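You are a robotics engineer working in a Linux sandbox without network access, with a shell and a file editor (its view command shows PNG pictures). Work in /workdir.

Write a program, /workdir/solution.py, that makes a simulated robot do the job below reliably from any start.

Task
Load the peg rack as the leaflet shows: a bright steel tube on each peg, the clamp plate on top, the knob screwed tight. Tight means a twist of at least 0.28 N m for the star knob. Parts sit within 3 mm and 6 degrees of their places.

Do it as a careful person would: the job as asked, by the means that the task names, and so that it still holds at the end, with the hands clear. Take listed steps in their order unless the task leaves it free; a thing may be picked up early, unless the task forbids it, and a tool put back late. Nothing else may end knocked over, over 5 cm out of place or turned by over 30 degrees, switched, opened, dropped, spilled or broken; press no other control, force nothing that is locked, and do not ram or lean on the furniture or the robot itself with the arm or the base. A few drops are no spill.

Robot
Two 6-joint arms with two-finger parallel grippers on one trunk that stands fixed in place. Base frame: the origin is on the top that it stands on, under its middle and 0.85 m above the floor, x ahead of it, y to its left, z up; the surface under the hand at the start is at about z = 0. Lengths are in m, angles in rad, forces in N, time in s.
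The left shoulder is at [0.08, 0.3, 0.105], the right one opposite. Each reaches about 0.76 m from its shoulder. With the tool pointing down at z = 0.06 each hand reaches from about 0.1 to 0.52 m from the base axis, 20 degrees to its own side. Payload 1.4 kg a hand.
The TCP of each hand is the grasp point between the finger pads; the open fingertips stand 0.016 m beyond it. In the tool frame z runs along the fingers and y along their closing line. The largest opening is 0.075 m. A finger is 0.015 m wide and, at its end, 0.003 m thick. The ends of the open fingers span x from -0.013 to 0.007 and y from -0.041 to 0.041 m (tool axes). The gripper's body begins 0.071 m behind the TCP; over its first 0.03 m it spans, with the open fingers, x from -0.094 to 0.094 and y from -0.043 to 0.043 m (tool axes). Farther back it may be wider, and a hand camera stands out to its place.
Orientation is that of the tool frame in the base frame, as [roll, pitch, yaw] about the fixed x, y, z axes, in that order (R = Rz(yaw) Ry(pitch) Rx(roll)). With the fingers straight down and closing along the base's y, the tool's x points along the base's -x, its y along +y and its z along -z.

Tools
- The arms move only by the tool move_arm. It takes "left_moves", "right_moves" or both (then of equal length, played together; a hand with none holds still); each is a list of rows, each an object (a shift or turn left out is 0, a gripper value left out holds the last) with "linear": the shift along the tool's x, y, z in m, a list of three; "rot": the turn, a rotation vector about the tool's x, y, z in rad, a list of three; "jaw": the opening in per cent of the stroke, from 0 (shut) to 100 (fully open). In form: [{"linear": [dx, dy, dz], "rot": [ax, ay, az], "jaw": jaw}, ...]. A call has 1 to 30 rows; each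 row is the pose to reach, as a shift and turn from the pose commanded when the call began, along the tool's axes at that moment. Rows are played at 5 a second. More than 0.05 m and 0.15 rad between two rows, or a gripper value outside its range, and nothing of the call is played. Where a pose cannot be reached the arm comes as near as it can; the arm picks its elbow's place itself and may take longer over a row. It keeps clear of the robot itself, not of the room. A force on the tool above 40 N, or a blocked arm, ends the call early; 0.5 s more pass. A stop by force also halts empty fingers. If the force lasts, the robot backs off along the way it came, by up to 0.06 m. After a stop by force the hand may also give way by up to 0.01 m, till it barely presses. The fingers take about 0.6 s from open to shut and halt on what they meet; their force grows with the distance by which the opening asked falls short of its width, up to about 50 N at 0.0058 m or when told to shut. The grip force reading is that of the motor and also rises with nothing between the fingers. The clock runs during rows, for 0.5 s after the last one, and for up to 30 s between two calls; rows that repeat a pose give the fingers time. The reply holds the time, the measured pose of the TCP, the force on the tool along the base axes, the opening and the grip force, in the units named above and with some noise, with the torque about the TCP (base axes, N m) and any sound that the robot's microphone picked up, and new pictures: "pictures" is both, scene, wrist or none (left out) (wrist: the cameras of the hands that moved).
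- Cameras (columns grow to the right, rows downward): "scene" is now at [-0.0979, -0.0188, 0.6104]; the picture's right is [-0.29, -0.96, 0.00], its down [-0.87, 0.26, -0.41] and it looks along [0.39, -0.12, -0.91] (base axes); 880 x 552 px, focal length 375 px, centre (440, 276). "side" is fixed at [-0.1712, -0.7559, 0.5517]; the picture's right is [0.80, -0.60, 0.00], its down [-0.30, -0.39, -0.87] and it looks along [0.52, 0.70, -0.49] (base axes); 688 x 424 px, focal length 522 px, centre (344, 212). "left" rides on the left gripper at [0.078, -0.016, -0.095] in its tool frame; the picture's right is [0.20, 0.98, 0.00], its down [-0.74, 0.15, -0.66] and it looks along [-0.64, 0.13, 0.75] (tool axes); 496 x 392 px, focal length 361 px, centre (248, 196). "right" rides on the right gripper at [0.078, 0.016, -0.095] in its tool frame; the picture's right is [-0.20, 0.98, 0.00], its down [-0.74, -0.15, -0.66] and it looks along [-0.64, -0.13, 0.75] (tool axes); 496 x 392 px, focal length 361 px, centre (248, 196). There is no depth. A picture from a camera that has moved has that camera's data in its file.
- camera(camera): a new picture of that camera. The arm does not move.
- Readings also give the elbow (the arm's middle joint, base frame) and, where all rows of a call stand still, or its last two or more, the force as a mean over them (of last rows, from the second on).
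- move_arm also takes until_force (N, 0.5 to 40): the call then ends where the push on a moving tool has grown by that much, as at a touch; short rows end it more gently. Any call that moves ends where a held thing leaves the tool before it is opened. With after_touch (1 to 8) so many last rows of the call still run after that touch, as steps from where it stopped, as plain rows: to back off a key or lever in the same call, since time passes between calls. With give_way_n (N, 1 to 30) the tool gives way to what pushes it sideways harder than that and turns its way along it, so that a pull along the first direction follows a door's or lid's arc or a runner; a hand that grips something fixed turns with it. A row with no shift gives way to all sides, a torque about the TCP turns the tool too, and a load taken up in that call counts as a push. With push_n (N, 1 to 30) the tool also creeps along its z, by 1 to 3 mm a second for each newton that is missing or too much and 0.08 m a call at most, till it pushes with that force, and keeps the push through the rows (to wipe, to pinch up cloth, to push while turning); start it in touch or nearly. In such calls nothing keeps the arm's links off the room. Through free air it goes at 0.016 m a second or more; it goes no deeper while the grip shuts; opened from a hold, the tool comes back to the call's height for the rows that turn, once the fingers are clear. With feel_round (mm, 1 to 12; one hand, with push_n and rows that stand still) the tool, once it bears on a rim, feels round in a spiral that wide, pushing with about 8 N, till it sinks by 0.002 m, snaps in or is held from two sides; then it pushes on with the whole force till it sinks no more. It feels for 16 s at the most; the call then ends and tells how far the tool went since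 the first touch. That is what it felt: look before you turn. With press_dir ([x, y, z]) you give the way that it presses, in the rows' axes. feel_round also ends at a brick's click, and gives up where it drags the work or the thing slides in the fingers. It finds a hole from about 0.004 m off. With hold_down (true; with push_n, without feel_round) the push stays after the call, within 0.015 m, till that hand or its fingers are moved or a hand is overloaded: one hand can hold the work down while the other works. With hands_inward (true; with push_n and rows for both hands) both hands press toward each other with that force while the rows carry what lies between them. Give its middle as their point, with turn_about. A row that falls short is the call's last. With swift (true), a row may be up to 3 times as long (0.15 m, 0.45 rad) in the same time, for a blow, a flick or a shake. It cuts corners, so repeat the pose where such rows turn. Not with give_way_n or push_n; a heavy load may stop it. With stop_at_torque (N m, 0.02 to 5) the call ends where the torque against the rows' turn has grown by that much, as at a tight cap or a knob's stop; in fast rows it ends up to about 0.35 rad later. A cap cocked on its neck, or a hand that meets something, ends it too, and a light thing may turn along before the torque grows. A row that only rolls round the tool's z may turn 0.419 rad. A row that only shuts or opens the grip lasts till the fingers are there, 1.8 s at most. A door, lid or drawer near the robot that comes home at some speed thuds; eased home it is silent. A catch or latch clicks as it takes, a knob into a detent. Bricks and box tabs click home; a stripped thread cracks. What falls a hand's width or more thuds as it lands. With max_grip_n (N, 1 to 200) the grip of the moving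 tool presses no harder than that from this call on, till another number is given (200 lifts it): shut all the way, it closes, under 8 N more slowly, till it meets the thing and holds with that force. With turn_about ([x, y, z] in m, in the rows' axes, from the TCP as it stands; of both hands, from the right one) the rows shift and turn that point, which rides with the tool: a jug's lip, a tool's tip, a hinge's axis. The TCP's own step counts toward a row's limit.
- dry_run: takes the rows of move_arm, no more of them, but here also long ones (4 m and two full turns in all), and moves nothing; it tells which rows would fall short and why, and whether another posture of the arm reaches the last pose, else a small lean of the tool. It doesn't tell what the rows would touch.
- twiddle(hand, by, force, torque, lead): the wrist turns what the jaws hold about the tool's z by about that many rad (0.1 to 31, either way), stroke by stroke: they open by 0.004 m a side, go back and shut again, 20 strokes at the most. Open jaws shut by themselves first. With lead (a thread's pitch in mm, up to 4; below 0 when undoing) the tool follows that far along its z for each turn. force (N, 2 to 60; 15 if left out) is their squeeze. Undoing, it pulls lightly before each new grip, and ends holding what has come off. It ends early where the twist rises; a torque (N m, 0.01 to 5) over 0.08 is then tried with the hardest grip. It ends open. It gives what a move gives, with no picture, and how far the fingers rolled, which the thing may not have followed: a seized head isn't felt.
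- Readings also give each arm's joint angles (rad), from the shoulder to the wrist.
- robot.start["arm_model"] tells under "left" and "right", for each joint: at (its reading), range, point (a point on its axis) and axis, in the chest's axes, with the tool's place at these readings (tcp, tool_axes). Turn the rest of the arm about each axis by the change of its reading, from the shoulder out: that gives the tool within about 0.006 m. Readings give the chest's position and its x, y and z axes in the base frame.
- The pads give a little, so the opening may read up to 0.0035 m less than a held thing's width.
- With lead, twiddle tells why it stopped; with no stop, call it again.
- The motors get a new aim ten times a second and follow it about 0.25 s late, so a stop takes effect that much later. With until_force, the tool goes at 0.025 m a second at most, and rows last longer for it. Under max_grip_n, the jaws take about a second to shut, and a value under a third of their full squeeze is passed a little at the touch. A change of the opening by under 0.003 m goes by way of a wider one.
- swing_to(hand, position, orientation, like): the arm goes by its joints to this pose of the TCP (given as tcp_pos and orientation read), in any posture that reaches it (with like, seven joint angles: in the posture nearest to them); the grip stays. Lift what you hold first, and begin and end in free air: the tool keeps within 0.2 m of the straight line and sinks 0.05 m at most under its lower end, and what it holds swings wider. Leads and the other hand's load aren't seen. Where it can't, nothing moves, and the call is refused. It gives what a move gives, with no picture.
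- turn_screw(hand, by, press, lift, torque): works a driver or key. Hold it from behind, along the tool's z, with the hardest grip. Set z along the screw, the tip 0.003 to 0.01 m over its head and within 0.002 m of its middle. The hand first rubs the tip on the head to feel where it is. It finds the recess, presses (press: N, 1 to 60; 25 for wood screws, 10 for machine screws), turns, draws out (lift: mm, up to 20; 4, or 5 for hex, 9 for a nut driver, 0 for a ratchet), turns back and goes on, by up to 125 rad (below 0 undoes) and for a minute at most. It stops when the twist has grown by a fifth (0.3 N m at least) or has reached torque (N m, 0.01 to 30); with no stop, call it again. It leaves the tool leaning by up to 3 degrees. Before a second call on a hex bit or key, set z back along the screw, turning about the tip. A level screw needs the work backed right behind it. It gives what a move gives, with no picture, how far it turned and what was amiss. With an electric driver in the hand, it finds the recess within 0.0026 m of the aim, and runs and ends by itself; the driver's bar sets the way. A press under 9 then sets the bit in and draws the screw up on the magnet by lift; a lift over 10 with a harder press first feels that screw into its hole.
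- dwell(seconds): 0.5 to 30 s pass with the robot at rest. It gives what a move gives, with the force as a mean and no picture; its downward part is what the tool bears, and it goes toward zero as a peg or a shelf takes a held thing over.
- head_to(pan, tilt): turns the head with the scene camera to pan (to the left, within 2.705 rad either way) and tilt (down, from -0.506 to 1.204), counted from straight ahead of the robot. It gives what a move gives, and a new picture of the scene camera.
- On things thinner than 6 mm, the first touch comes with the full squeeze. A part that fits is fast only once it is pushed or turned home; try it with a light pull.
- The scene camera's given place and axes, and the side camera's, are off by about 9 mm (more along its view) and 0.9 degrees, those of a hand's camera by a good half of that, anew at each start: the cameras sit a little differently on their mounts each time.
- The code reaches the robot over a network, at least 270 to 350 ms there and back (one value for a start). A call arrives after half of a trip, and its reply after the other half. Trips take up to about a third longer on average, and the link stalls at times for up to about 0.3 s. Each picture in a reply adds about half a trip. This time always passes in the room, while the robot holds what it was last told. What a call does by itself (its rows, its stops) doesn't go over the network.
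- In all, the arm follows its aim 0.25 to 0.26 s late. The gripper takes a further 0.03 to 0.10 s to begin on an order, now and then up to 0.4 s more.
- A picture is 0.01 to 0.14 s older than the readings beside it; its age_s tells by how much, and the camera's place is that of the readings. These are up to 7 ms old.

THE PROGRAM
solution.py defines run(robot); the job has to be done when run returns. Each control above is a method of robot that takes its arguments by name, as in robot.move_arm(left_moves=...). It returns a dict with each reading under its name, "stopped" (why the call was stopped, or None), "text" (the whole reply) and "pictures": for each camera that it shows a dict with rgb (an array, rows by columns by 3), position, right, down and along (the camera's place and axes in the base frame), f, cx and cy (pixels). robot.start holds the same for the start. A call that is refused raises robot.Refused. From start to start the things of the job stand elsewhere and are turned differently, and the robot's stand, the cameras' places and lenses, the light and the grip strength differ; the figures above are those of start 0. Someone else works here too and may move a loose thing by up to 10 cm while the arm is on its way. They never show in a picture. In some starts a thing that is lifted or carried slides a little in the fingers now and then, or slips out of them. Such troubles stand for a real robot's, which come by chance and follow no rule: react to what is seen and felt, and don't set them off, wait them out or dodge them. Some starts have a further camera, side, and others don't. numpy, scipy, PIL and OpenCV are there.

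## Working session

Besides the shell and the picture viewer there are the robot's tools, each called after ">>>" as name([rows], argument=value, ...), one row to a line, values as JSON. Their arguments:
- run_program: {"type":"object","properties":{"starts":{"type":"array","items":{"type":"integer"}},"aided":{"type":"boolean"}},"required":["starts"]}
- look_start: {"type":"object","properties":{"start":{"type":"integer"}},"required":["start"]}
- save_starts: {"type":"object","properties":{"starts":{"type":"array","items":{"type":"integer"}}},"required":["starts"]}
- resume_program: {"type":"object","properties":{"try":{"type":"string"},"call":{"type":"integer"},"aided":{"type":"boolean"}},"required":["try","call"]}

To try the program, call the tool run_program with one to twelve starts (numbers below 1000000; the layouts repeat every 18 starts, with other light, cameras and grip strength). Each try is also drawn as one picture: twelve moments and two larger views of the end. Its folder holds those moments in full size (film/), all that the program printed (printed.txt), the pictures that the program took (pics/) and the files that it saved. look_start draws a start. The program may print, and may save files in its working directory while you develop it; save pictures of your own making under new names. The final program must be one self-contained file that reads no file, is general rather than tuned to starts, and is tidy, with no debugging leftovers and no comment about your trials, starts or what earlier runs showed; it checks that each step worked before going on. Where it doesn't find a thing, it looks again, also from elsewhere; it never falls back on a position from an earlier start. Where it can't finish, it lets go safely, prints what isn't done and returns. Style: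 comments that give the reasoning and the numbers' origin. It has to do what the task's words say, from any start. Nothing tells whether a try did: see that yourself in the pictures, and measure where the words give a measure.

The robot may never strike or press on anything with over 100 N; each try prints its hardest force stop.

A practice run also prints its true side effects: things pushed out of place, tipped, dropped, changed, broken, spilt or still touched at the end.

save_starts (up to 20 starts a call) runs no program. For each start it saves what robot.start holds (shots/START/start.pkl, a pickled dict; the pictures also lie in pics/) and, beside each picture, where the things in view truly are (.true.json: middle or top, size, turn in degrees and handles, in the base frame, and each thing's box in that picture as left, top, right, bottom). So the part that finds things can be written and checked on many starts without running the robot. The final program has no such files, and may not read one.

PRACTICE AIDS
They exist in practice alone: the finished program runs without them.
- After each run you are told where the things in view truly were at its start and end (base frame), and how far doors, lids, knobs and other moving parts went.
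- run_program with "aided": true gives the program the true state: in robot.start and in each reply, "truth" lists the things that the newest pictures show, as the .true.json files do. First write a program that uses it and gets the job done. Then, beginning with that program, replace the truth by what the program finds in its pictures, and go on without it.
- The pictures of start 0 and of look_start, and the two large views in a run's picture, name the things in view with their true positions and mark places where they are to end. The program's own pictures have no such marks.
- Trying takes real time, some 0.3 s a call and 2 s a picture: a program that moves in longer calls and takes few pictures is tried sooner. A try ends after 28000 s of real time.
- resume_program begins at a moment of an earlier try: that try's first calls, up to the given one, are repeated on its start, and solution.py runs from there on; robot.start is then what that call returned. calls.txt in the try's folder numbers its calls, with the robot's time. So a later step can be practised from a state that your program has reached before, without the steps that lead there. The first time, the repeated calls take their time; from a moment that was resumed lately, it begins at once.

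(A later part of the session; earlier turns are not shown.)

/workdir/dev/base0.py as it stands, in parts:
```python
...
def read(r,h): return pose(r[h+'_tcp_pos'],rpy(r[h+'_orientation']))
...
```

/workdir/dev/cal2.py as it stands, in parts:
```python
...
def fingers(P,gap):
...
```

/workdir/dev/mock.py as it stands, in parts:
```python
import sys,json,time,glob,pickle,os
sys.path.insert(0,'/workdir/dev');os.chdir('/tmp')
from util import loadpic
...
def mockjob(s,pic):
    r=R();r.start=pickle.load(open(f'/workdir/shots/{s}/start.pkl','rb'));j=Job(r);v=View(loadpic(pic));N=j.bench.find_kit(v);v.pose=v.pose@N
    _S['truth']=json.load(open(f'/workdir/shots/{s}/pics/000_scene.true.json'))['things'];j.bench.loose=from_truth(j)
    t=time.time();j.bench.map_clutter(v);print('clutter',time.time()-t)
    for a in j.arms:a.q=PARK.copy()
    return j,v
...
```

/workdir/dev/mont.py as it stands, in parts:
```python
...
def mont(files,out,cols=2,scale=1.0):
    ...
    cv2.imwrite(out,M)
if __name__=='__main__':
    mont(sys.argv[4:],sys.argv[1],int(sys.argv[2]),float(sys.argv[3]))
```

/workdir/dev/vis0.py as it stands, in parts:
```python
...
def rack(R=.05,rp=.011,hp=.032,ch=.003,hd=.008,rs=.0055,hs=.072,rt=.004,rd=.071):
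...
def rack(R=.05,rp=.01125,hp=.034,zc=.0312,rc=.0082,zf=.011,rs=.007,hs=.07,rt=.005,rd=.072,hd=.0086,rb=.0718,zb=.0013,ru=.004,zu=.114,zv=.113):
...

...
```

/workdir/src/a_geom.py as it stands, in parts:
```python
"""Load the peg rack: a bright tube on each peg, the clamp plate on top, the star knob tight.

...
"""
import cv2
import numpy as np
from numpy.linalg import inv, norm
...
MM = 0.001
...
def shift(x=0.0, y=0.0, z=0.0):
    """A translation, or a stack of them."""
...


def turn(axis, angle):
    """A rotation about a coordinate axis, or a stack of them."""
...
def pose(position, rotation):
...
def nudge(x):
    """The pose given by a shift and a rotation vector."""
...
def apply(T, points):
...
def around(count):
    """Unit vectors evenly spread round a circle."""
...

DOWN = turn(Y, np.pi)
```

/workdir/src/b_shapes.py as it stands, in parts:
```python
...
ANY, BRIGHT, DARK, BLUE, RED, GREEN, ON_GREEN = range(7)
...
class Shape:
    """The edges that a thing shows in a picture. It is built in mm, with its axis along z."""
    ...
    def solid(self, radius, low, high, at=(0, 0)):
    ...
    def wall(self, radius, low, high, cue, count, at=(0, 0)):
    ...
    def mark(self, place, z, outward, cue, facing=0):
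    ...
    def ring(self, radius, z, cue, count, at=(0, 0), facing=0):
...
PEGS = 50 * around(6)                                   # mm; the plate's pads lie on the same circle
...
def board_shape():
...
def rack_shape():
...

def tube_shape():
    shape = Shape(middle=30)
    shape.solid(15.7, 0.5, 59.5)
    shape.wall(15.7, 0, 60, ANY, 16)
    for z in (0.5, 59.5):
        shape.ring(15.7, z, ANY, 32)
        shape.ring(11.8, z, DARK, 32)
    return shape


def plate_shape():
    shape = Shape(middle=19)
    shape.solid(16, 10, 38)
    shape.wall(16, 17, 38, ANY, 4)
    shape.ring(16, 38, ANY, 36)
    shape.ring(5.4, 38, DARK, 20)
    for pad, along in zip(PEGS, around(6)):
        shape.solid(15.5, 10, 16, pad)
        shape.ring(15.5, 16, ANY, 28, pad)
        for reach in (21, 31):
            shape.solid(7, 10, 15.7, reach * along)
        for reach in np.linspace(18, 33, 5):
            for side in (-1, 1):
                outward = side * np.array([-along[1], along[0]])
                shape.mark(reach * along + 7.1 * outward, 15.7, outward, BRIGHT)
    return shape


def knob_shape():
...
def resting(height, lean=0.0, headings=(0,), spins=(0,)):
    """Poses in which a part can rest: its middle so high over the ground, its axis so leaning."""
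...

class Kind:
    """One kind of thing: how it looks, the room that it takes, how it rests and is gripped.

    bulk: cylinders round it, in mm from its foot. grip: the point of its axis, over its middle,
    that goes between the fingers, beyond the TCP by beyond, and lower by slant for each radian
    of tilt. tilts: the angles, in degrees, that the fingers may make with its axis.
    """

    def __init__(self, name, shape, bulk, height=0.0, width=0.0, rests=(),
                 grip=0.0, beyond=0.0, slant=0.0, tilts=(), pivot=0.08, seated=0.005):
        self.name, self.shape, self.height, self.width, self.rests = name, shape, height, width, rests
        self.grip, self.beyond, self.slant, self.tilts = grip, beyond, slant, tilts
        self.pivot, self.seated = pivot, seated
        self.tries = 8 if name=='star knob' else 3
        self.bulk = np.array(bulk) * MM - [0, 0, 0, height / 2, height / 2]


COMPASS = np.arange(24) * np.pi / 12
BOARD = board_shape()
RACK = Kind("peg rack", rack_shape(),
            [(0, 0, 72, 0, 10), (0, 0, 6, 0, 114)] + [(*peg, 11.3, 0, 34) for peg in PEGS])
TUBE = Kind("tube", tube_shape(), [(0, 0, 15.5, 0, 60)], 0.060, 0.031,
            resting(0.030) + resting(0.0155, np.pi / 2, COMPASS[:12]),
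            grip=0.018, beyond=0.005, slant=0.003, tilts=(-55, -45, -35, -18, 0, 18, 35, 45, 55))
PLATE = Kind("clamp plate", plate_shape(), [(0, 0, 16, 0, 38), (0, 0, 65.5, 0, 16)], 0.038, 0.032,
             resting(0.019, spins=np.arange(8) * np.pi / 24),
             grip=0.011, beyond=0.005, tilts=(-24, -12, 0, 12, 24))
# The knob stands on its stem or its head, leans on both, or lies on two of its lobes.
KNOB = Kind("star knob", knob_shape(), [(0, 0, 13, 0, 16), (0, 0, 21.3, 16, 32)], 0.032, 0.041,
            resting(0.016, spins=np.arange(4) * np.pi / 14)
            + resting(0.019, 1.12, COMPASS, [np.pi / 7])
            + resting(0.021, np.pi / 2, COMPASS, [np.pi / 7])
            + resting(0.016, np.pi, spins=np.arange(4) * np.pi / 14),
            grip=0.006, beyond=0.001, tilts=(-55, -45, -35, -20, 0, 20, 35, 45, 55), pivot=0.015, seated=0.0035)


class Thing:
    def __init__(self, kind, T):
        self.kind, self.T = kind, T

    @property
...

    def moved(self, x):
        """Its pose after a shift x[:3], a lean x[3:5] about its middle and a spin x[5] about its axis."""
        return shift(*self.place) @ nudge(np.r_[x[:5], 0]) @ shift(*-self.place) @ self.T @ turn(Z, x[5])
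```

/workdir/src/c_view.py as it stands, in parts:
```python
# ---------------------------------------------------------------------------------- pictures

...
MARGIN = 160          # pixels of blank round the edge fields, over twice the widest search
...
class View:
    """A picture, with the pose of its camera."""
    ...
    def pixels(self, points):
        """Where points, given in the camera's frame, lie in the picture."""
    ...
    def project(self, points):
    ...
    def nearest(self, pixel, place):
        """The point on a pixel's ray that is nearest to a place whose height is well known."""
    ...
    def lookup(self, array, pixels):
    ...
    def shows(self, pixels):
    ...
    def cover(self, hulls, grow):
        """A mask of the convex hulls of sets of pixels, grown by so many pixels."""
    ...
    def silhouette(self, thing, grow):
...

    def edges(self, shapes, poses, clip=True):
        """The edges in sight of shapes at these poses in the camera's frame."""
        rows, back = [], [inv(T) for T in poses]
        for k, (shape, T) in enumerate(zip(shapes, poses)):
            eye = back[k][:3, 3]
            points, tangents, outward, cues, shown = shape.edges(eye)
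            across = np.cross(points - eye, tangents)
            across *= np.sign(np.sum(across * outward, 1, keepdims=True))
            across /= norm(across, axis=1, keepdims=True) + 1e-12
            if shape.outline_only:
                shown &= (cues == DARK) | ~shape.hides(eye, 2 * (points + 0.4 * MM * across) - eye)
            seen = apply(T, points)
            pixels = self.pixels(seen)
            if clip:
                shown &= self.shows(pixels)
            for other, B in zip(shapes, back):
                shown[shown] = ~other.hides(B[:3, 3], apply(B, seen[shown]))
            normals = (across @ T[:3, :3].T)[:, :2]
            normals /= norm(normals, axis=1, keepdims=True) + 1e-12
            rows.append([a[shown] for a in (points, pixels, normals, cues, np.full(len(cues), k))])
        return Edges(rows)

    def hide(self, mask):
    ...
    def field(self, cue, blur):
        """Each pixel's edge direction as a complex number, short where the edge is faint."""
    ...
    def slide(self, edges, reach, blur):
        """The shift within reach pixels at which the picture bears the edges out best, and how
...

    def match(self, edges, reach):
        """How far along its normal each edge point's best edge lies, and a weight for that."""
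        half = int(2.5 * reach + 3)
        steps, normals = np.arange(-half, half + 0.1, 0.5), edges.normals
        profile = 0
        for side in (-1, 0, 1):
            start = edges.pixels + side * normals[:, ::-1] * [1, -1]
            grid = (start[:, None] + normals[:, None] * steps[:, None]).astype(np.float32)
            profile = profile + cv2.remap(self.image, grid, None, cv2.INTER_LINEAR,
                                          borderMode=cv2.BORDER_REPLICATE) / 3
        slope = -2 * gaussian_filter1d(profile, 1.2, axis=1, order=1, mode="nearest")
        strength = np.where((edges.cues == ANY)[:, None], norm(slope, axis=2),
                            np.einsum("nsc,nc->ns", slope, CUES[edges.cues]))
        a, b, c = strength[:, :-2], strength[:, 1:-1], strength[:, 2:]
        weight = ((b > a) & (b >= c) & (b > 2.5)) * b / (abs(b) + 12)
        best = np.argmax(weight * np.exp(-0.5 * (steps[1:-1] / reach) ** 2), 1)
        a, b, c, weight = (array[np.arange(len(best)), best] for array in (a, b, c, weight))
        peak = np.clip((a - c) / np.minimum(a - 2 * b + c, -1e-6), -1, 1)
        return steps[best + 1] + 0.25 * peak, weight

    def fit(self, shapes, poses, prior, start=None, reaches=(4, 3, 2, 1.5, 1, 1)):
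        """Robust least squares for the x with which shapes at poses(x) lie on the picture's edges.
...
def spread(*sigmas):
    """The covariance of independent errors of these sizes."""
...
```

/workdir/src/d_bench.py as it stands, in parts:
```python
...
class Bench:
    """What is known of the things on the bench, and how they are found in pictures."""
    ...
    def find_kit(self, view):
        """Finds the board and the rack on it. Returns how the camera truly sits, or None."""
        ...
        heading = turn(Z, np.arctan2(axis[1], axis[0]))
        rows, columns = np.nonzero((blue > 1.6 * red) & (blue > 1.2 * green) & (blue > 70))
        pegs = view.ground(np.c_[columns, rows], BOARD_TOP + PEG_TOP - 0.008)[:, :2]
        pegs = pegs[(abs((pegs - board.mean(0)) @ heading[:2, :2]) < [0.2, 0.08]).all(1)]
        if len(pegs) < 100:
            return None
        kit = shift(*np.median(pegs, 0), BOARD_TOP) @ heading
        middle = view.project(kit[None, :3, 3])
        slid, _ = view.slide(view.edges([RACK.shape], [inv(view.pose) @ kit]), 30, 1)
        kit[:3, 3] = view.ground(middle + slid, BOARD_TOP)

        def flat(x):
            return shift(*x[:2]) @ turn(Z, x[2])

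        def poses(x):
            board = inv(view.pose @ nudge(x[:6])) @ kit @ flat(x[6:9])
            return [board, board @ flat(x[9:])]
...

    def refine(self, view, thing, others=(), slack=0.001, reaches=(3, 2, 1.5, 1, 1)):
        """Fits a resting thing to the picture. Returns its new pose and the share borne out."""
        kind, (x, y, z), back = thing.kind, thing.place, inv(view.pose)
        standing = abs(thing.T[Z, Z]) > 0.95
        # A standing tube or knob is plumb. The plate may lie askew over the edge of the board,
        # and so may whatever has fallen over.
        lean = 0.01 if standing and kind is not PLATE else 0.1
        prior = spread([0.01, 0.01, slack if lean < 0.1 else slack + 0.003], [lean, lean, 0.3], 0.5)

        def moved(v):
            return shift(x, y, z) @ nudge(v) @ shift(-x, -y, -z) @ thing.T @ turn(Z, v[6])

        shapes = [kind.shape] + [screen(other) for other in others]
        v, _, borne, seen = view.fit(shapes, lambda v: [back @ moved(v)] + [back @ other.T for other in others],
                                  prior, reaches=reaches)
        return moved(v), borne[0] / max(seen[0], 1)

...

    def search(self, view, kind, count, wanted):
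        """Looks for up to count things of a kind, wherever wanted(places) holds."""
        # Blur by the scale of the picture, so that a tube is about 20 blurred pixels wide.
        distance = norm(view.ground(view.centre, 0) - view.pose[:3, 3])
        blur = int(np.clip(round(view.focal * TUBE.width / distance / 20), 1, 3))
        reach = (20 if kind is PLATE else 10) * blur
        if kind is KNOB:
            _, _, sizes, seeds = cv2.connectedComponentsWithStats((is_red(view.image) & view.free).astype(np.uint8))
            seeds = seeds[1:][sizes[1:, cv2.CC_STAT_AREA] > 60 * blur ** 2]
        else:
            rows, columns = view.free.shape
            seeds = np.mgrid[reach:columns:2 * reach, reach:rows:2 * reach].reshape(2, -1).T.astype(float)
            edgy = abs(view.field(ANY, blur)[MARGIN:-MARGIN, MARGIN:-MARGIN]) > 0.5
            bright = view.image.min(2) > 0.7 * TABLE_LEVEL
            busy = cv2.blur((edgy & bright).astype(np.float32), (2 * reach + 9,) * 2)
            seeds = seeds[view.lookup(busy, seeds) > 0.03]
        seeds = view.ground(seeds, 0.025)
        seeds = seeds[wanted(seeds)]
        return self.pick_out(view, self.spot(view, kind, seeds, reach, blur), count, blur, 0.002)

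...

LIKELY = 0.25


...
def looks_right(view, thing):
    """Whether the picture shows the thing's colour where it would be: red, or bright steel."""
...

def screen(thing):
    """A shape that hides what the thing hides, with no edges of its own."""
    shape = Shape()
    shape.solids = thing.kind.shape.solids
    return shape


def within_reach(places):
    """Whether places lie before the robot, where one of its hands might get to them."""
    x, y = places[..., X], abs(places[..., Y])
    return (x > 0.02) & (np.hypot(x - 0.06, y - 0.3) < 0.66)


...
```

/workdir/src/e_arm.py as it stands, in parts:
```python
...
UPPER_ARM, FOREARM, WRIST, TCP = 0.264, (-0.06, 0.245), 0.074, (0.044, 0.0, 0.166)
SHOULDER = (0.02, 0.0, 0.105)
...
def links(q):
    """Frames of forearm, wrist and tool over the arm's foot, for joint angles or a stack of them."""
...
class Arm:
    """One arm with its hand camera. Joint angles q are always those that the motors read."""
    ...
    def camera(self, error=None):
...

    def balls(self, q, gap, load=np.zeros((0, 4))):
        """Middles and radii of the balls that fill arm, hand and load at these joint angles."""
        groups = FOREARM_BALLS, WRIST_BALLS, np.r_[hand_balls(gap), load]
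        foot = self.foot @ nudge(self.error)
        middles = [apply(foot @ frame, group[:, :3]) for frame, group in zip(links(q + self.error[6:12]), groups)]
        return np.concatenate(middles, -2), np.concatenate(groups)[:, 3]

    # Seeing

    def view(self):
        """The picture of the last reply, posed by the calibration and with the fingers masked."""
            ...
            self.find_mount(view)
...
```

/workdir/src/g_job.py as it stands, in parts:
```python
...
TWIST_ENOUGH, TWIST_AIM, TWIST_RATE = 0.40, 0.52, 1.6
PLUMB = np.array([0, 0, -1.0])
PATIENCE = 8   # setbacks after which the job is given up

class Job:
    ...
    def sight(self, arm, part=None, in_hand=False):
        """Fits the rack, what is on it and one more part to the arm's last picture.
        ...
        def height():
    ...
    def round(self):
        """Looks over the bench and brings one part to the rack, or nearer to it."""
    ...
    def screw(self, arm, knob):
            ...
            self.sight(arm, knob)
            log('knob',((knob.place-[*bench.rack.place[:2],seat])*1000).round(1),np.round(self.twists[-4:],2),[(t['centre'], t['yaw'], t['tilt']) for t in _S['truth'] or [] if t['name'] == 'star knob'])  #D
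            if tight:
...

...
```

```bash
cd /workdir; python3 - <<'E'
import re
p='src/b_shapes.py'; s=open(p).read()
a=s.index('def tube_shape():'); b=s.index('def plate_shape():')
s=s[:a]+'''def tube_shape():
    # The flanks of a standing tube mirror the ground and hardly show; its rim and bore always do.
    shape = Shape(middle=30)
    shape.solid(15.7, 0.5, 59.5)
    shape.wall(15.7, 0, 60, ANY, 12)
    shape.ring(15.7, 0.5, ANY, 24)
    shape.ring(15.7, 59.5, BRIGHT, 32)
    shape.ring(11.8, 59.5, DARK, 32)
    return shape


def lying_tube_shape():
    # It mirrors the ceiling, and is brighter than its ends and its shadow. Its -x side is up.
    shape = Shape(middle=30)
    shape.solid(15.7, 0.5, 59.5)
    shape.wall(15.7, 0, 60, BRIGHT, 24)
    for z in (0.5, 59.5):
        for outward in around(32)[10:23]:
            shape.mark(15.7 * outward, z, outward, BRIGHT)
            shape.marks[-1, 6:9] = 0, 0, np.sign(z - 30)
        shape.ring(11.8, z, DARK, 12)
    return shape


'''+s[b:]
a=s.index('class Kind:'); b=s.index('    def moved(self, x):')
s=s[:a]+'''class Kind:
    """One kind of thing: how it looks, the room that it takes, how it rests and is gripped.

    shapes: its edges when it stands and, if they differ, when it lies. bulk: cylinders round it,
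    in mm from its foot. grip: the point of its axis, over its middle, that goes between the
    fingers, beyond the TCP by beyond; it is lower by slant in a grip from the side. tilts: the
    angles, in degrees, that the fingers may make with its axis. pivot: by how much it may have
    tipped in the fingers. seated: how near its place it has to come when lowered.
    """

    def __init__(self, name, shapes, bulk, height=0.0, width=0.0, rests=(),
                 grip=0.0, beyond=0.0, slant=0.0, tilts=(), pivot=0.08, seated=0.005):
        self.name, self.shapes, self.height, self.width, self.rests = name, shapes, height, width, rests
        self.grip, self.beyond, self.slant, self.tilts = grip, beyond, slant, np.radians(tilts)
        self.pivot, self.seated = pivot, seated
        self.bulk = np.array(bulk) * MM - [0, 0, 0, height / 2, height / 2]


COMPASS = np.arange(24) * np.pi / 12
# A part is stood up by a grip at about 50 degrees, and shifted as it lies by one at about 90.
ANY_TILT = (-130, -110, -90, -70, -50, -35, -18, 0, 18, 35, 50, 70, 90, 110, 130)
BOARD = board_shape()
RACK = Kind("peg rack", [rack_shape()],
            [(0, 0, 72, 0, 10), (0, 0, 6, 0, 114)] + [(*peg, 11.3, 0, 34) for peg in PEGS])
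TUBE = Kind("tube", [tube_shape(), lying_tube_shape()], [(0, 0, 15.5, 0, 60)], 0.060, 0.031,
            resting(0.030) + resting(0.0155, np.pi / 2, COMPASS[:12]),
            grip=0.018, beyond=0.005, slant=0.018, tilts=ANY_TILT)
PLATE = Kind("clamp plate", [plate_shape()], [(0, 0, 16, 0, 38), (0, 0, 65.5, 0, 16)], 0.038, 0.032,
             resting(0.019, spins=np.arange(8) * np.pi / 24),
             grip=0.011, beyond=0.005, tilts=(-24, -12, 0, 12, 24))
# The knob stands on its stem, leans on stem and head, or lies on two of its seven lobes.
KNOB = Kind("star knob", [knob_shape()], [(0, 0, 13, 0, 16), (0, 0, 21.3, 16, 32)], 0.032, 0.041,
            resting(0.016, spins=np.arange(4) * np.pi / 14)
            + resting(0.019, 1.12, COMPASS, [np.pi / 7]) + resting(0.021, np.pi / 2, COMPASS, [np.pi / 7]),
            grip=0.006, beyond=0.001, tilts=ANY_TILT, pivot=0.015, seated=0.0035)


class Thing:
    def __init__(self, kind, T):
        self.kind, self.T = kind, T

    @property
    def place(self):
        return self.T[:3, 3]

    @property
    def standing(self):
        return self.T[Z, Z] > 0.9

    @property
    def shape(self):
        return self.kind.shapes[0 if self.standing else -1]

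'''+s[b:]
open(p,'w').write(s)

p='src/c_view.py'; s=open(p).read()
s=s.replace('''    def edges(self, shapes, poses, clip=True):''','''    def conceal(self, middles, radii):
        """Hides what lies behind some balls."""
        seen = apply(inv(self.pose), middles)
        ahead = seen[:, Z] > radii
        rims = np.array(np.meshgrid(*[[-1, 0, 1]] * 3)).reshape(3, -1).T
        rims = rims / np.maximum(norm(rims, axis=1, keepdims=True), 1)
        self.hide(self.cover(self.pixels(seen[ahead, None] + radii[ahead, None, None] * rims), 1))

    def edges(self, shapes, poses, clip=True):''')
s=s.replace('''    def match(self, edges, reach):''','''    def score(self, thing, blur):
        """How well the picture bears a thing out. Up to a third of it may be out of sight."""
        shapes, poses = [thing.shape], [inv(self.pose) @ thing.T]
        edges, whole = self.edges(shapes, poses), self.edges(shapes, poses, clip=False)
        return self.slide(edges, 0, blur)[1] * min(1.5 * len(edges.cues) / max(len(whole.cues), 1), 1)

    def match(self, edges, reach):''')
open(p,'w').write(s)

p='src/d_bench.py'; s=open(p).read()
s=s.replace('RACK.shape]','RACK.shapes[0]]')
a=s.index('    def refine(self'); b=s.index('    def search(self')
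s=s[:a]+'''    def refine(self, view, thing, slack, reaches):
        """Fits a resting thing to the picture; slack is the doubt about the ground's height."""
        (x, y, z), back, start = thing.place, inv(view.pose), thing.T
        # It rests level, unless it is the plate or has fallen over, and reaches over the board's edge.
        on_edge = np.ptp(self.level(thing.place[:2] + (0.065 if thing.kind is PLATE else 0.02) * around(8))) > 0
        askew = on_edge and (thing.kind is PLATE or not thing.standing)
        lean = 0.1 if askew else 0.01
        prior = spread([0.01, 0.01, slack + 0.003 * askew], [lean, lean, 0.3], 0.5)

        def moved(v):
            return shift(x, y, z) @ nudge(v) @ shift(-x, -y, -z) @ start @ turn(Z, v[6] * (thing.kind is not TUBE))

        thing.T = moved(view.fit([thing.shape], lambda v: [back @ moved(v)], prior, reaches=reaches)[0])

    def spot(self, view, kind, seeds, reach, blur):
        """Tries the kind's resting poses round some places. Returns the things that might be
        there, the likeliest first."""
        back, found = inv(view.pose), []
        for seed in seeds:
            for level, rest in product(set(self.level(seed[:2] + 0.025 * around(4))), kind.rests):
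                thing = Thing(kind, shift(*seed[:2], level) @ rest)
                slid, score = view.slide(view.edges([thing.shape], [back @ thing.T], clip=False), reach, blur)
                if score > 0.2:
                    thing.T[:3, 3] = view.nearest(view.project(thing.place) + slid, thing.place)
                    if level in self.level(thing.place[:2] + 0.006 * around(4)):
                        found.append((score + UPRIGHT * thing.standing, thing))
        return [thing for _, thing in sorted(found, key=lambda entry: -entry[0])]

    def pick_out(self, view, candidates, count, blur, slack):
        """Takes the best borne out of the candidates, one by one. What a thing covers is then
        hidden, so that no edge is explained twice."""
        places, tried, kept = [], [], []
        for thing in candidates:
            twins = sum(norm(thing.place - place) < 0.025 for place in places)
            if twins < 5 and len(places) < 5 * (count + 3) and looks_right(view, thing):
                places.append(thing.place.copy())
                self.refine(view, thing, slack, blur * np.array([2, 1.5, 1, 0.7]))
                tried.append(thing)
        tried = [thing for thing in tried if looks_right(view, thing)]
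        while tried and len(kept) < count:
            for thing in tried:
                thing.score = view.score(thing, blur)
            best = max(tried, key=lambda thing: thing.score + UPRIGHT * thing.standing)
            if best.score < LIKELY:
                break
            kept.append(best)
            view.hide(view.silhouette(best, 0))
            tried = [thing for thing in tried if norm(thing.place - best.place) > 0.025]
        return kept

'''+s[b:]
s=s.replace('LIKELY = 0.25','LIKELY = 0.25\nUPRIGHT = 0.05')
a=s.index('def screen(thing):'); b=s.index('def within_reach')
s=s[:a]+s[b:]
s=s.replace("view.project(thing.place) + slid","view.project(thing.place[None])[0] + slid")
open(p,'w').write(s)
p='src/a_geom.py'; s=open(p).read()
s=s.replace('import cv2\n','from itertools import product\n\nimport cv2\n')
open(p,'w').write(s)
p='src/e_arm.py'; s=open(p).read()
s=s.replace('''    # Seeing
''','''    def upper_arm(self, q):
        """Points along the arm's foot and its upper arm."""
        elbow = links(q)[0][..., None, :3, 3]
        upper = np.linspace(1, 0, 7)[:, None] * SHOULDER[Z] * -PLUMB + np.linspace(0, 1, 7)[:, None] * elbow
        return apply(self.foot, np.concatenate([0.4 * upper[..., :1, :], upper], -2))

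    def mask(self, view):
        """Hides the arm in a picture of another camera."""
        view.conceal(*self.balls(self.q, self.gap))
        view.conceal(self.upper_arm(self.q), np.array([0.05, 0.055] + [0.042] * 5 + [0.06]))

    # Seeing
''')
open(p,'w').write(s)
p='src/a_geom.py'; s=open(p).read()
s=s.replace('DOWN = turn(Y, np.pi)\n','DOWN = turn(Y, np.pi)\nPLUMB = np.array([0, 0, -1.0])\n')
open(p,'w').write(s)
p='src/g_job.py'; s=open(p).read()
s=s.replace('PLUMB = np.array([0, 0, -1.0])\n','')
open(p,'w').write(s)
E
cat > dev/t2.py <<'E'
import sys,json,time,glob,pickle
sys.path.insert(0,'/workdir/dev')
from util import loadpic
from mont import mont
exec(''.join(open(f).read() for f in sorted(glob.glob('/workdir/src/[a-g]_*.py'))))
log=lambda *a:0
np.set_printoptions(precision=3,suppress=True,linewidth=170)
RK=[(.275,-.03),(.275,-.13),(.225,-.13),(.275,-.03),(.275,-.08),(.275,-.03),(.275,.17),(.225,.02),(.275,-.03),(.275,-.43),(.275,-.43),(.275,-.03),(.275,-.13),(.275,-.13),(.225,.07),(.275,-.08),(.275,-.03),(.275,-.03)]
def draw(v,items,k=2,free=None):
    im=np.clip(v.image[...,::-1],0,255).astype(np.uint8)
    if free is not None: im[~free]=im[~free]*[1,.8,.6]
    im=cv2.resize(im,None,fx=k,fy=k,interpolation=cv2.INTER_CUBIC)
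    for sh,T,c in items:
        for p in v.edges([sh],[inv(v.pose)@T],clip=False).pixels: cv2.circle(im,tuple(((p+.5)*k-.5).round().astype(int).tolist()),1 if k>2 else 0,c,-1)
    return im
class R: pass
def truth(s):
    return [x for x in json.load(open(f'/workdir/shots/{s}/pics/000_scene.true.json'))['things'] if x['name'] in('bright tube','clamp plate','star knob')]
def test(s):
    r=R();r.start=pickle.load(open(f'/workdir/shots/{s}/start.pkl','rb'));j=Job(r)
    v=View(r.start['pictures']['scene']);b=j.bench;t=time.time();N=b.find_kit(v)
    if N is None: print(s,'no kit');return
    v.pose=v.pose@N;off=np.r_[b.rack.place[:2]-RK[s%18],0];TT=truth(s)
    v.hide(v.silhouette(b.rack,1))
    for a in j.arms:a.mask(v)
    free=v.free.copy()
    out=f'{s}';items=[];hit=[]
    wanted=lambda G:within_reach(G)&(abs(G[:,0]-b.rack.place[0])<.28)&(abs(G[:,1]-b.rack.place[1])<.6)
    for kind,name,n in((KNOB,'star knob',1),(PLATE,'clamp plate',1),(TUBE,'bright tube',8)):
        K=b.search(v,kind,n,wanted);out+=' |'
        for th in K:
            d,k=min([(norm(th.place-off-x['centre']),k) for k,x in enumerate(TT) if x['name']==name]+[(1,0)])
            ok=d<.018 and (20<TT[k]['tilt']<160)!=th.standing
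            if ok: hit.append(k)
            out+=f' {"" if th.standing else "L"}{th.score*100:.0f}'+((f'[{d*1000:.0f}]' if d>.008 else '') if ok else 'X')
            items.append((th.shape,th.T,(0,255,255) if ok else (0,0,255)))
    v.free=free
    miss=[x['name'][:2]+('L' if 20<x['tilt']<160 else '') for k,x in enumerate(TT) if k not in hit and v.shows(v.project(np.array([x['centre']])+off))[0]]
    print(out,'MISS %s'%miss if miss else '',f'{time.time()-t:.0f}s',flush=True);cv2.imwrite(f'/workdir/v/s{s}.png',draw(v,items,free=free))
if __name__=='__main__':
  for s in map(int,sys.argv[1:]): test(s)
E
export OMP_NUM_THREADS=1 OPENBLAS_NUM_THREADS=1; (python3 dev/t2.py $(seq 0 26) > /tmp/a.txt 2>&1 & python3 dev/t2.py $(seq 27 53) > /tmp/b.txt 2>&1; wait); cat /tmp/a.txt /tmp/b.txt
```

```text
0 | | 84 | 84 67 L70 64 57 L60X L53X L48X MISS ['br'] 15s
1 | | 83 | 70 L74 64 L66X 60 L49X 44 L47X MISS ['br'] 15s
2 | 81 | 81 | 93 83 82 79 L63X 56 L53X L50X MISS ['brL'] 17s
3 | 56 | 81 | 76 L75 L59X L57X L54 L55X 49 L50X MISS ['br', 'br'] 19s
4 | | 76 | L85 59 56 L60X 51 L49X L47X 41 MISS ['br'] 16s
5 | 93 | 86 | 81 77 69 68 L54X L54X L54X L53X MISS ['br', 'br'] 19s
6 | 89 | 84 | 87 86 63 L57X 49 L51X 44 L47X  21s
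7 | 70 | 87 | 83 79 L84 77 67 L58X L52X L50X MISS ['brL'] 23s
8 | L91X | 77 | 89 77 75 67 L59X L50X 43 L44X MISS ['br', 'st'] 19s
9 no kit
10 no kit
11 | 92 | 81 | L87 79 77 57 L55X L54X 49 L51  19s
12 | | 77 | 84 78 61 L63X L60X 49 48 L48X MISS ['br'] 18s
13 | 92 | 76 | L86 74 72 65 60 L63X L56X 48  14s
14 | 93 | 75 | 77 83 60 L53X L50X 43 L47X L47X  18s
15 | 90 | 82 | 66[16] 66 64 51 L55X L53X L52X 46 MISS ['br'] 18s
16 | 93 | 77 | L87 82 77 71 L50X L47X L45X L44X MISS ['br', 'br'] 21s
17 | 92 | 83 | 82 82 L85 L80 L62X 48 L49X 41  21s
18 | | 84 | 86 L73 67 62 61 L54X 43 L46X  19s
19 | | 87 | L86 75 63 56 L58X L54X 47 L51X MISS ['br'] 19s
20 | 84 | 80 | 94 81 78 78 L59X L59X L55X L54X MISS ['brL', 'br'] 21s
21 | | 81 | L85 77 L76 L62X L56X L54X L53X L47X MISS ['br', 'br', 'br'] 16s
22 | | 76[9] | L79 61 60 L61X L59X 51 L54X L51X MISS ['br', 'br'] 19s
23 | 93 | 86 | 80 75[9] 74 70 L57X L52X 46 L51X MISS ['br'] 16s
24 | 89 | 86 | 87 83 71 L57X L50X 45 L48X L54X MISS ['br'] 17s
25 | 87 | 86 | L89 84 76 68 76 L66X L52 L50X  16s
26 | 88 | 78 | 91 81 76 68 L62X 49 47 L51X  17s
27 no kit
28 no kit
29 | 92 | 80 | L85 78 72 L63X 48 L51X L51X L54X MISS ['brL', 'br'] 15s
30 | | 81 | 86 77 71 64 L68X L63X 50 48  18s
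31 | 93 | 78 | L83 73 68 61 L58X L57X 52 49  16s
32 | 92 | 74 | 75 83 60 L53X L53X L48X L43X L44X MISS ['br'] 14s
33 | 90[17] | 84 | 67 65 L63X L60X 54[16] L54X L58X L51X MISS ['br', 'br', 'br'] 15s
34 | 93 | 78 | 77 76 L80 73 73 L54X L49X L50X MISS ['br'] 20s
35 | 92 | 84 | L86 80 L81 73 L52X L48X 41 L45X MISS ['br'] 18s
36 | | 86 | 85 70 L71 63 56 54 L56X L49X  19s
37 | | 86 | L85 71 62 58 L62X L56X L52X L51X MISS ['br', 'br'] 17s
38 | 84 | 78 | 93 82 81 78 L65X L53X L51X L51X MISS ['brL', 'br'] 20s
39 | 56 | 83 | 79 L76 L56X 51 L54X L54X 45 L46 MISS ['br'] 20s
40 | | 75[10] | L73 66 58 L59X L50X 43 L48X L45X MISS ['br', 'br'] 16s
41 | 92 | 87 | 77 71 64 63 L60X L59X 46 L50X MISS ['br'] 15s
42 | 91 | 84 | 88 79 L61X 48 L50X L49X L47X L45X MISS ['br'] 17s
43 | 70 | 86 | 83 L84 79 70 61 L63X L55 L49X  20s
44 | 87 | 75 | 89 73 70 64 L57X L51X L54X 44 MISS ['br'] 17s
45 no kit
46 no kit
47 | 93 | 79 | L85 75 71 L71 59 L53X L51X L50X MISS ['br'] 17s
48 | | 76 | 87 75 65 L61X 49 L52X L49X L52X MISS ['br', 'br'] 16s
49 | 91 | 79 | L82 75 71 69 60 L59X 50 L53X  19s
50 | 94 | 76[10] | 84 84 61 L55X L51X 44 L49X L48X  19s
51 | 92 | 87 | 66 61 60 L64X 52 51 L56X L55X MISS ['br'] 19s
52 | 94 | 78 | L85 79 75 67 L55X L53X L49X L44X MISS ['br', 'br'] 19s
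53 | 93 | 87 | 82 L86 79 L80 L56X 50 L54X L49X MISS ['br'] 16s
```

```bash
cd /workdir; rm -f v/m.png; python3 - <<'E'
import cv2,sys
sys.path.insert(0,'dev')
from mont import mont
mont([cv2.imread(f'v/s{s}.png')[150:850,200:1300] for s in (1,5,21,33)],'v/m.png',2,0.85)
E
```

```text
(no output)
```

View /workdir/v/m.png

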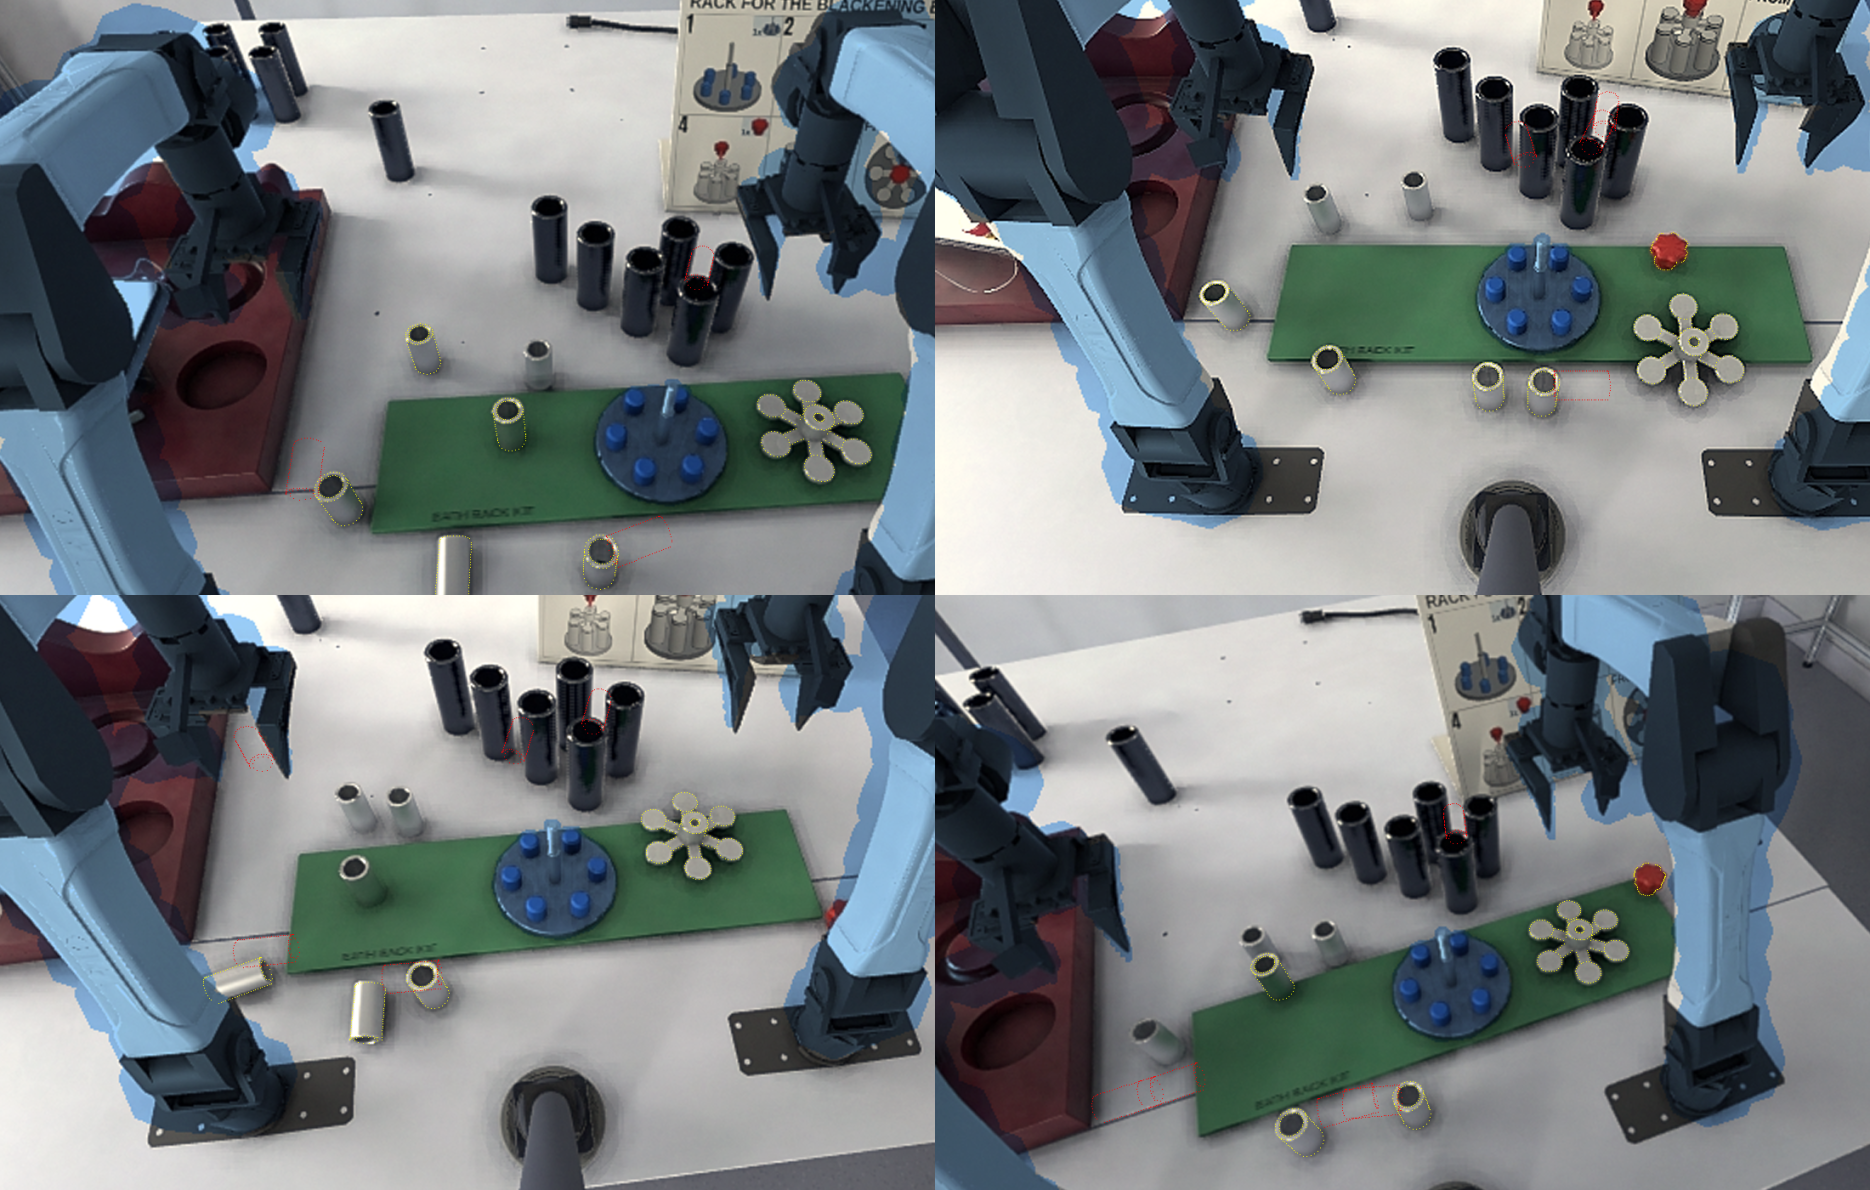

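```bash
cd /workdir; cat > dev/t5.py <<'E'
# collect candidates (true / false) with their views, for score design
from t2 import *
def views(starts):
    for s in starts:
        r=R();r.start=pickle.load(open(f'/workdir/shots/{s}/start.pkl','rb'));j=Job.__new__(Job);j.bench=Bench()
        Arm.find_mount=lambda *a:0
        j.arms=[Arm(r,'left'),Arm(r,'right')]
        v=View(r.start['pictures']['scene']);b=j.bench;N=b.find_kit(v)
        if N is None: continue
        v.pose=v.pose@N;off=np.r_[b.rack.place[:2]-RK[s%18],0];TT=truth(s)
        v.hide(v.silhouette(b.rack,1))
        for a in j.arms:a.mask(v)
        yield s,b,v,off,TT
def values(v,th,blur=1):
    e=v.edges([th.shape],[inv(v.pose)@th.T]);out=np.zeros(len(e.cues))
    for cue in np.unique(e.cues):
        m=e.cues==cue;f=v.field(cue,blur)[MARGIN:-MARGIN,MARGIN:-MARGIN]
        out[m]=(v.lookup(f,e.pixels[m])*(e.normals[m]@[1,-1j])**(2 if cue==ANY else 1)).real
    return e,out
if __name__=='__main__':
  rows=[]
  for s,b,v,off,TT in views(range(int(sys.argv[1]),54,2)):
    wanted=lambda G:within_reach(G)&(abs(G[:,0]-b.rack.place[0])<.28)&(abs(G[:,1]-b.rack.place[1])<.6)
    for kind in (KNOB,PLATE): b.search(v,kind,1,wanted)
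    C=[]
    b.pick_out=lambda view,c,*a:C.extend(c) or []
    b.search(v,TUBE,8,wanted)
    C=[c for c in C if looks_right(v,c)]
    rows.append((s,b.board,b.rack.T,v.pose,v.free,off,TT,[c.T for c in C]))
  pickle.dump(rows,open(f'/tmp/cand{sys.argv[1]}.pkl','wb'))
E
export OMP_NUM_THREADS=1 OPENBLAS_NUM_THREADS=1; cd dev; time (python3 t5.py 0 & python3 t5.py 1; wait)
cat > t6.py <<'E'
from t5 import *
rows=pickle.load(open('/tmp/cand0.pkl','rb'))+pickle.load(open('/tmp/cand1.pkl','rb'))
D=[]
for s,board,rack,P,free,off,TT,C in rows:
    v=View(pickle.load(open(f'/workdir/shots/{s}/start.pkl','rb'))['pictures']['scene']);v.pose=P;v.free=free;b=Bench();b.board=board
    tubes=[x for x in TT if x['name']=='bright tube'];places={0:[],1:[]}
    for T in C:
        th=Thing(TUBE,T);pl=places[int(th.standing)]
        if sum(norm(th.place-p)<.025 for p in pl)>=1 or len(pl)>(25 if th.standing else 14): continue
        pl.append(th.place.copy());b.refine(v,th,.002,[2,1.5,1,.7])
        d,k=min((norm(th.place-off-x['centre']),k) for k,x in enumerate(tubes))
        ok=d<.02 and (20<tubes[k]['tilt']<160)!=th.standing
        e,val=values(v,th);D.append(dict(s=s,T=th.T,ok=ok,d=d,st=th.standing,pts=e.points,cues=e.cues,n=e.normals,val=val,k=k))
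pickle.dump(D,open('/tmp/D.pkl','wb'))
E
time python3 t6.py; python3 - <<'E'
import pickle,numpy as np
np.set_printoptions(precision=2,suppress=True,linewidth=170)
D=pickle.load(open('/tmp/D.pkl','rb'))
m=lambda a:a.mean() if len(a) else 0
for st in (1,0):
  for ok in (1,0):
    R=[]
    for d in D:
        if d['st']==st and d['ok']==ok and (ok or d['d']>.04):
            p,c,v=d['pts'],d['cues'],d['val']
            if st: R.append([m(v[c==2]),m(v[c==1]),m(v[(c==0)&(p[:,2]>-.029)]),m(v[(c==0)&(p[:,2]<-.029)]),m(v)])
            else:
                w=abs(p[:,2])<.029
                R.append(sorted([m(v[w&(p[:,1]>0)]),m(v[w&(p[:,1]<0)])])+sorted([m(v[~w&(c==1)&(p[:,2]>0)]),m(v[~w&(c==1)&(p[:,2]<0)])])+[m(v[c==2]),m(v)])
    print('standing' if st else 'lying',ok,len(R));print(np.percentile(R,[1,5,25,50] if ok else [50,75,95,99],axis=0))
E
```

```text
standing 1 227
[[ 0.94 -0.35  0.05 -0.07  0.33]
 [ 0.96 -0.21  0.16  0.01  0.39]
 [ 0.98  0.05  0.38  0.18  0.49]
 [ 0.98  0.78  0.51  0.3   0.66]]
standing 0 293
[[0.14 0.16 0.46 0.18 0.23]
 [0.38 0.33 0.59 0.3  0.27]
 [0.67 0.48 0.87 0.58 0.41]
 [0.8  0.6  0.99 0.7  0.51]]
lying 1 42
[[ 0.17  0.72 -0.49  0.62  0.02  0.47]
 [ 0.26  0.74 -0.48  0.71  0.05  0.48]
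 [ 0.59  0.92  0.    0.82  0.62  0.7 ]
 [ 0.83  0.96  0.33  0.89  0.72  0.77]]
lying 0 556
[[0.26 0.91 0.07 0.55 0.11 0.43]
 [0.46 0.97 0.23 0.7  0.37 0.47]
 [0.69 0.99 0.5  0.84 0.66 0.57]
 [0.79 1.   0.67 0.94 0.93 0.63]]
real	6m49.661s
user	13m10.877s
sys	0m1.800s

real	0m53.729s
user	0m51.797s
sys	0m1.136s
```

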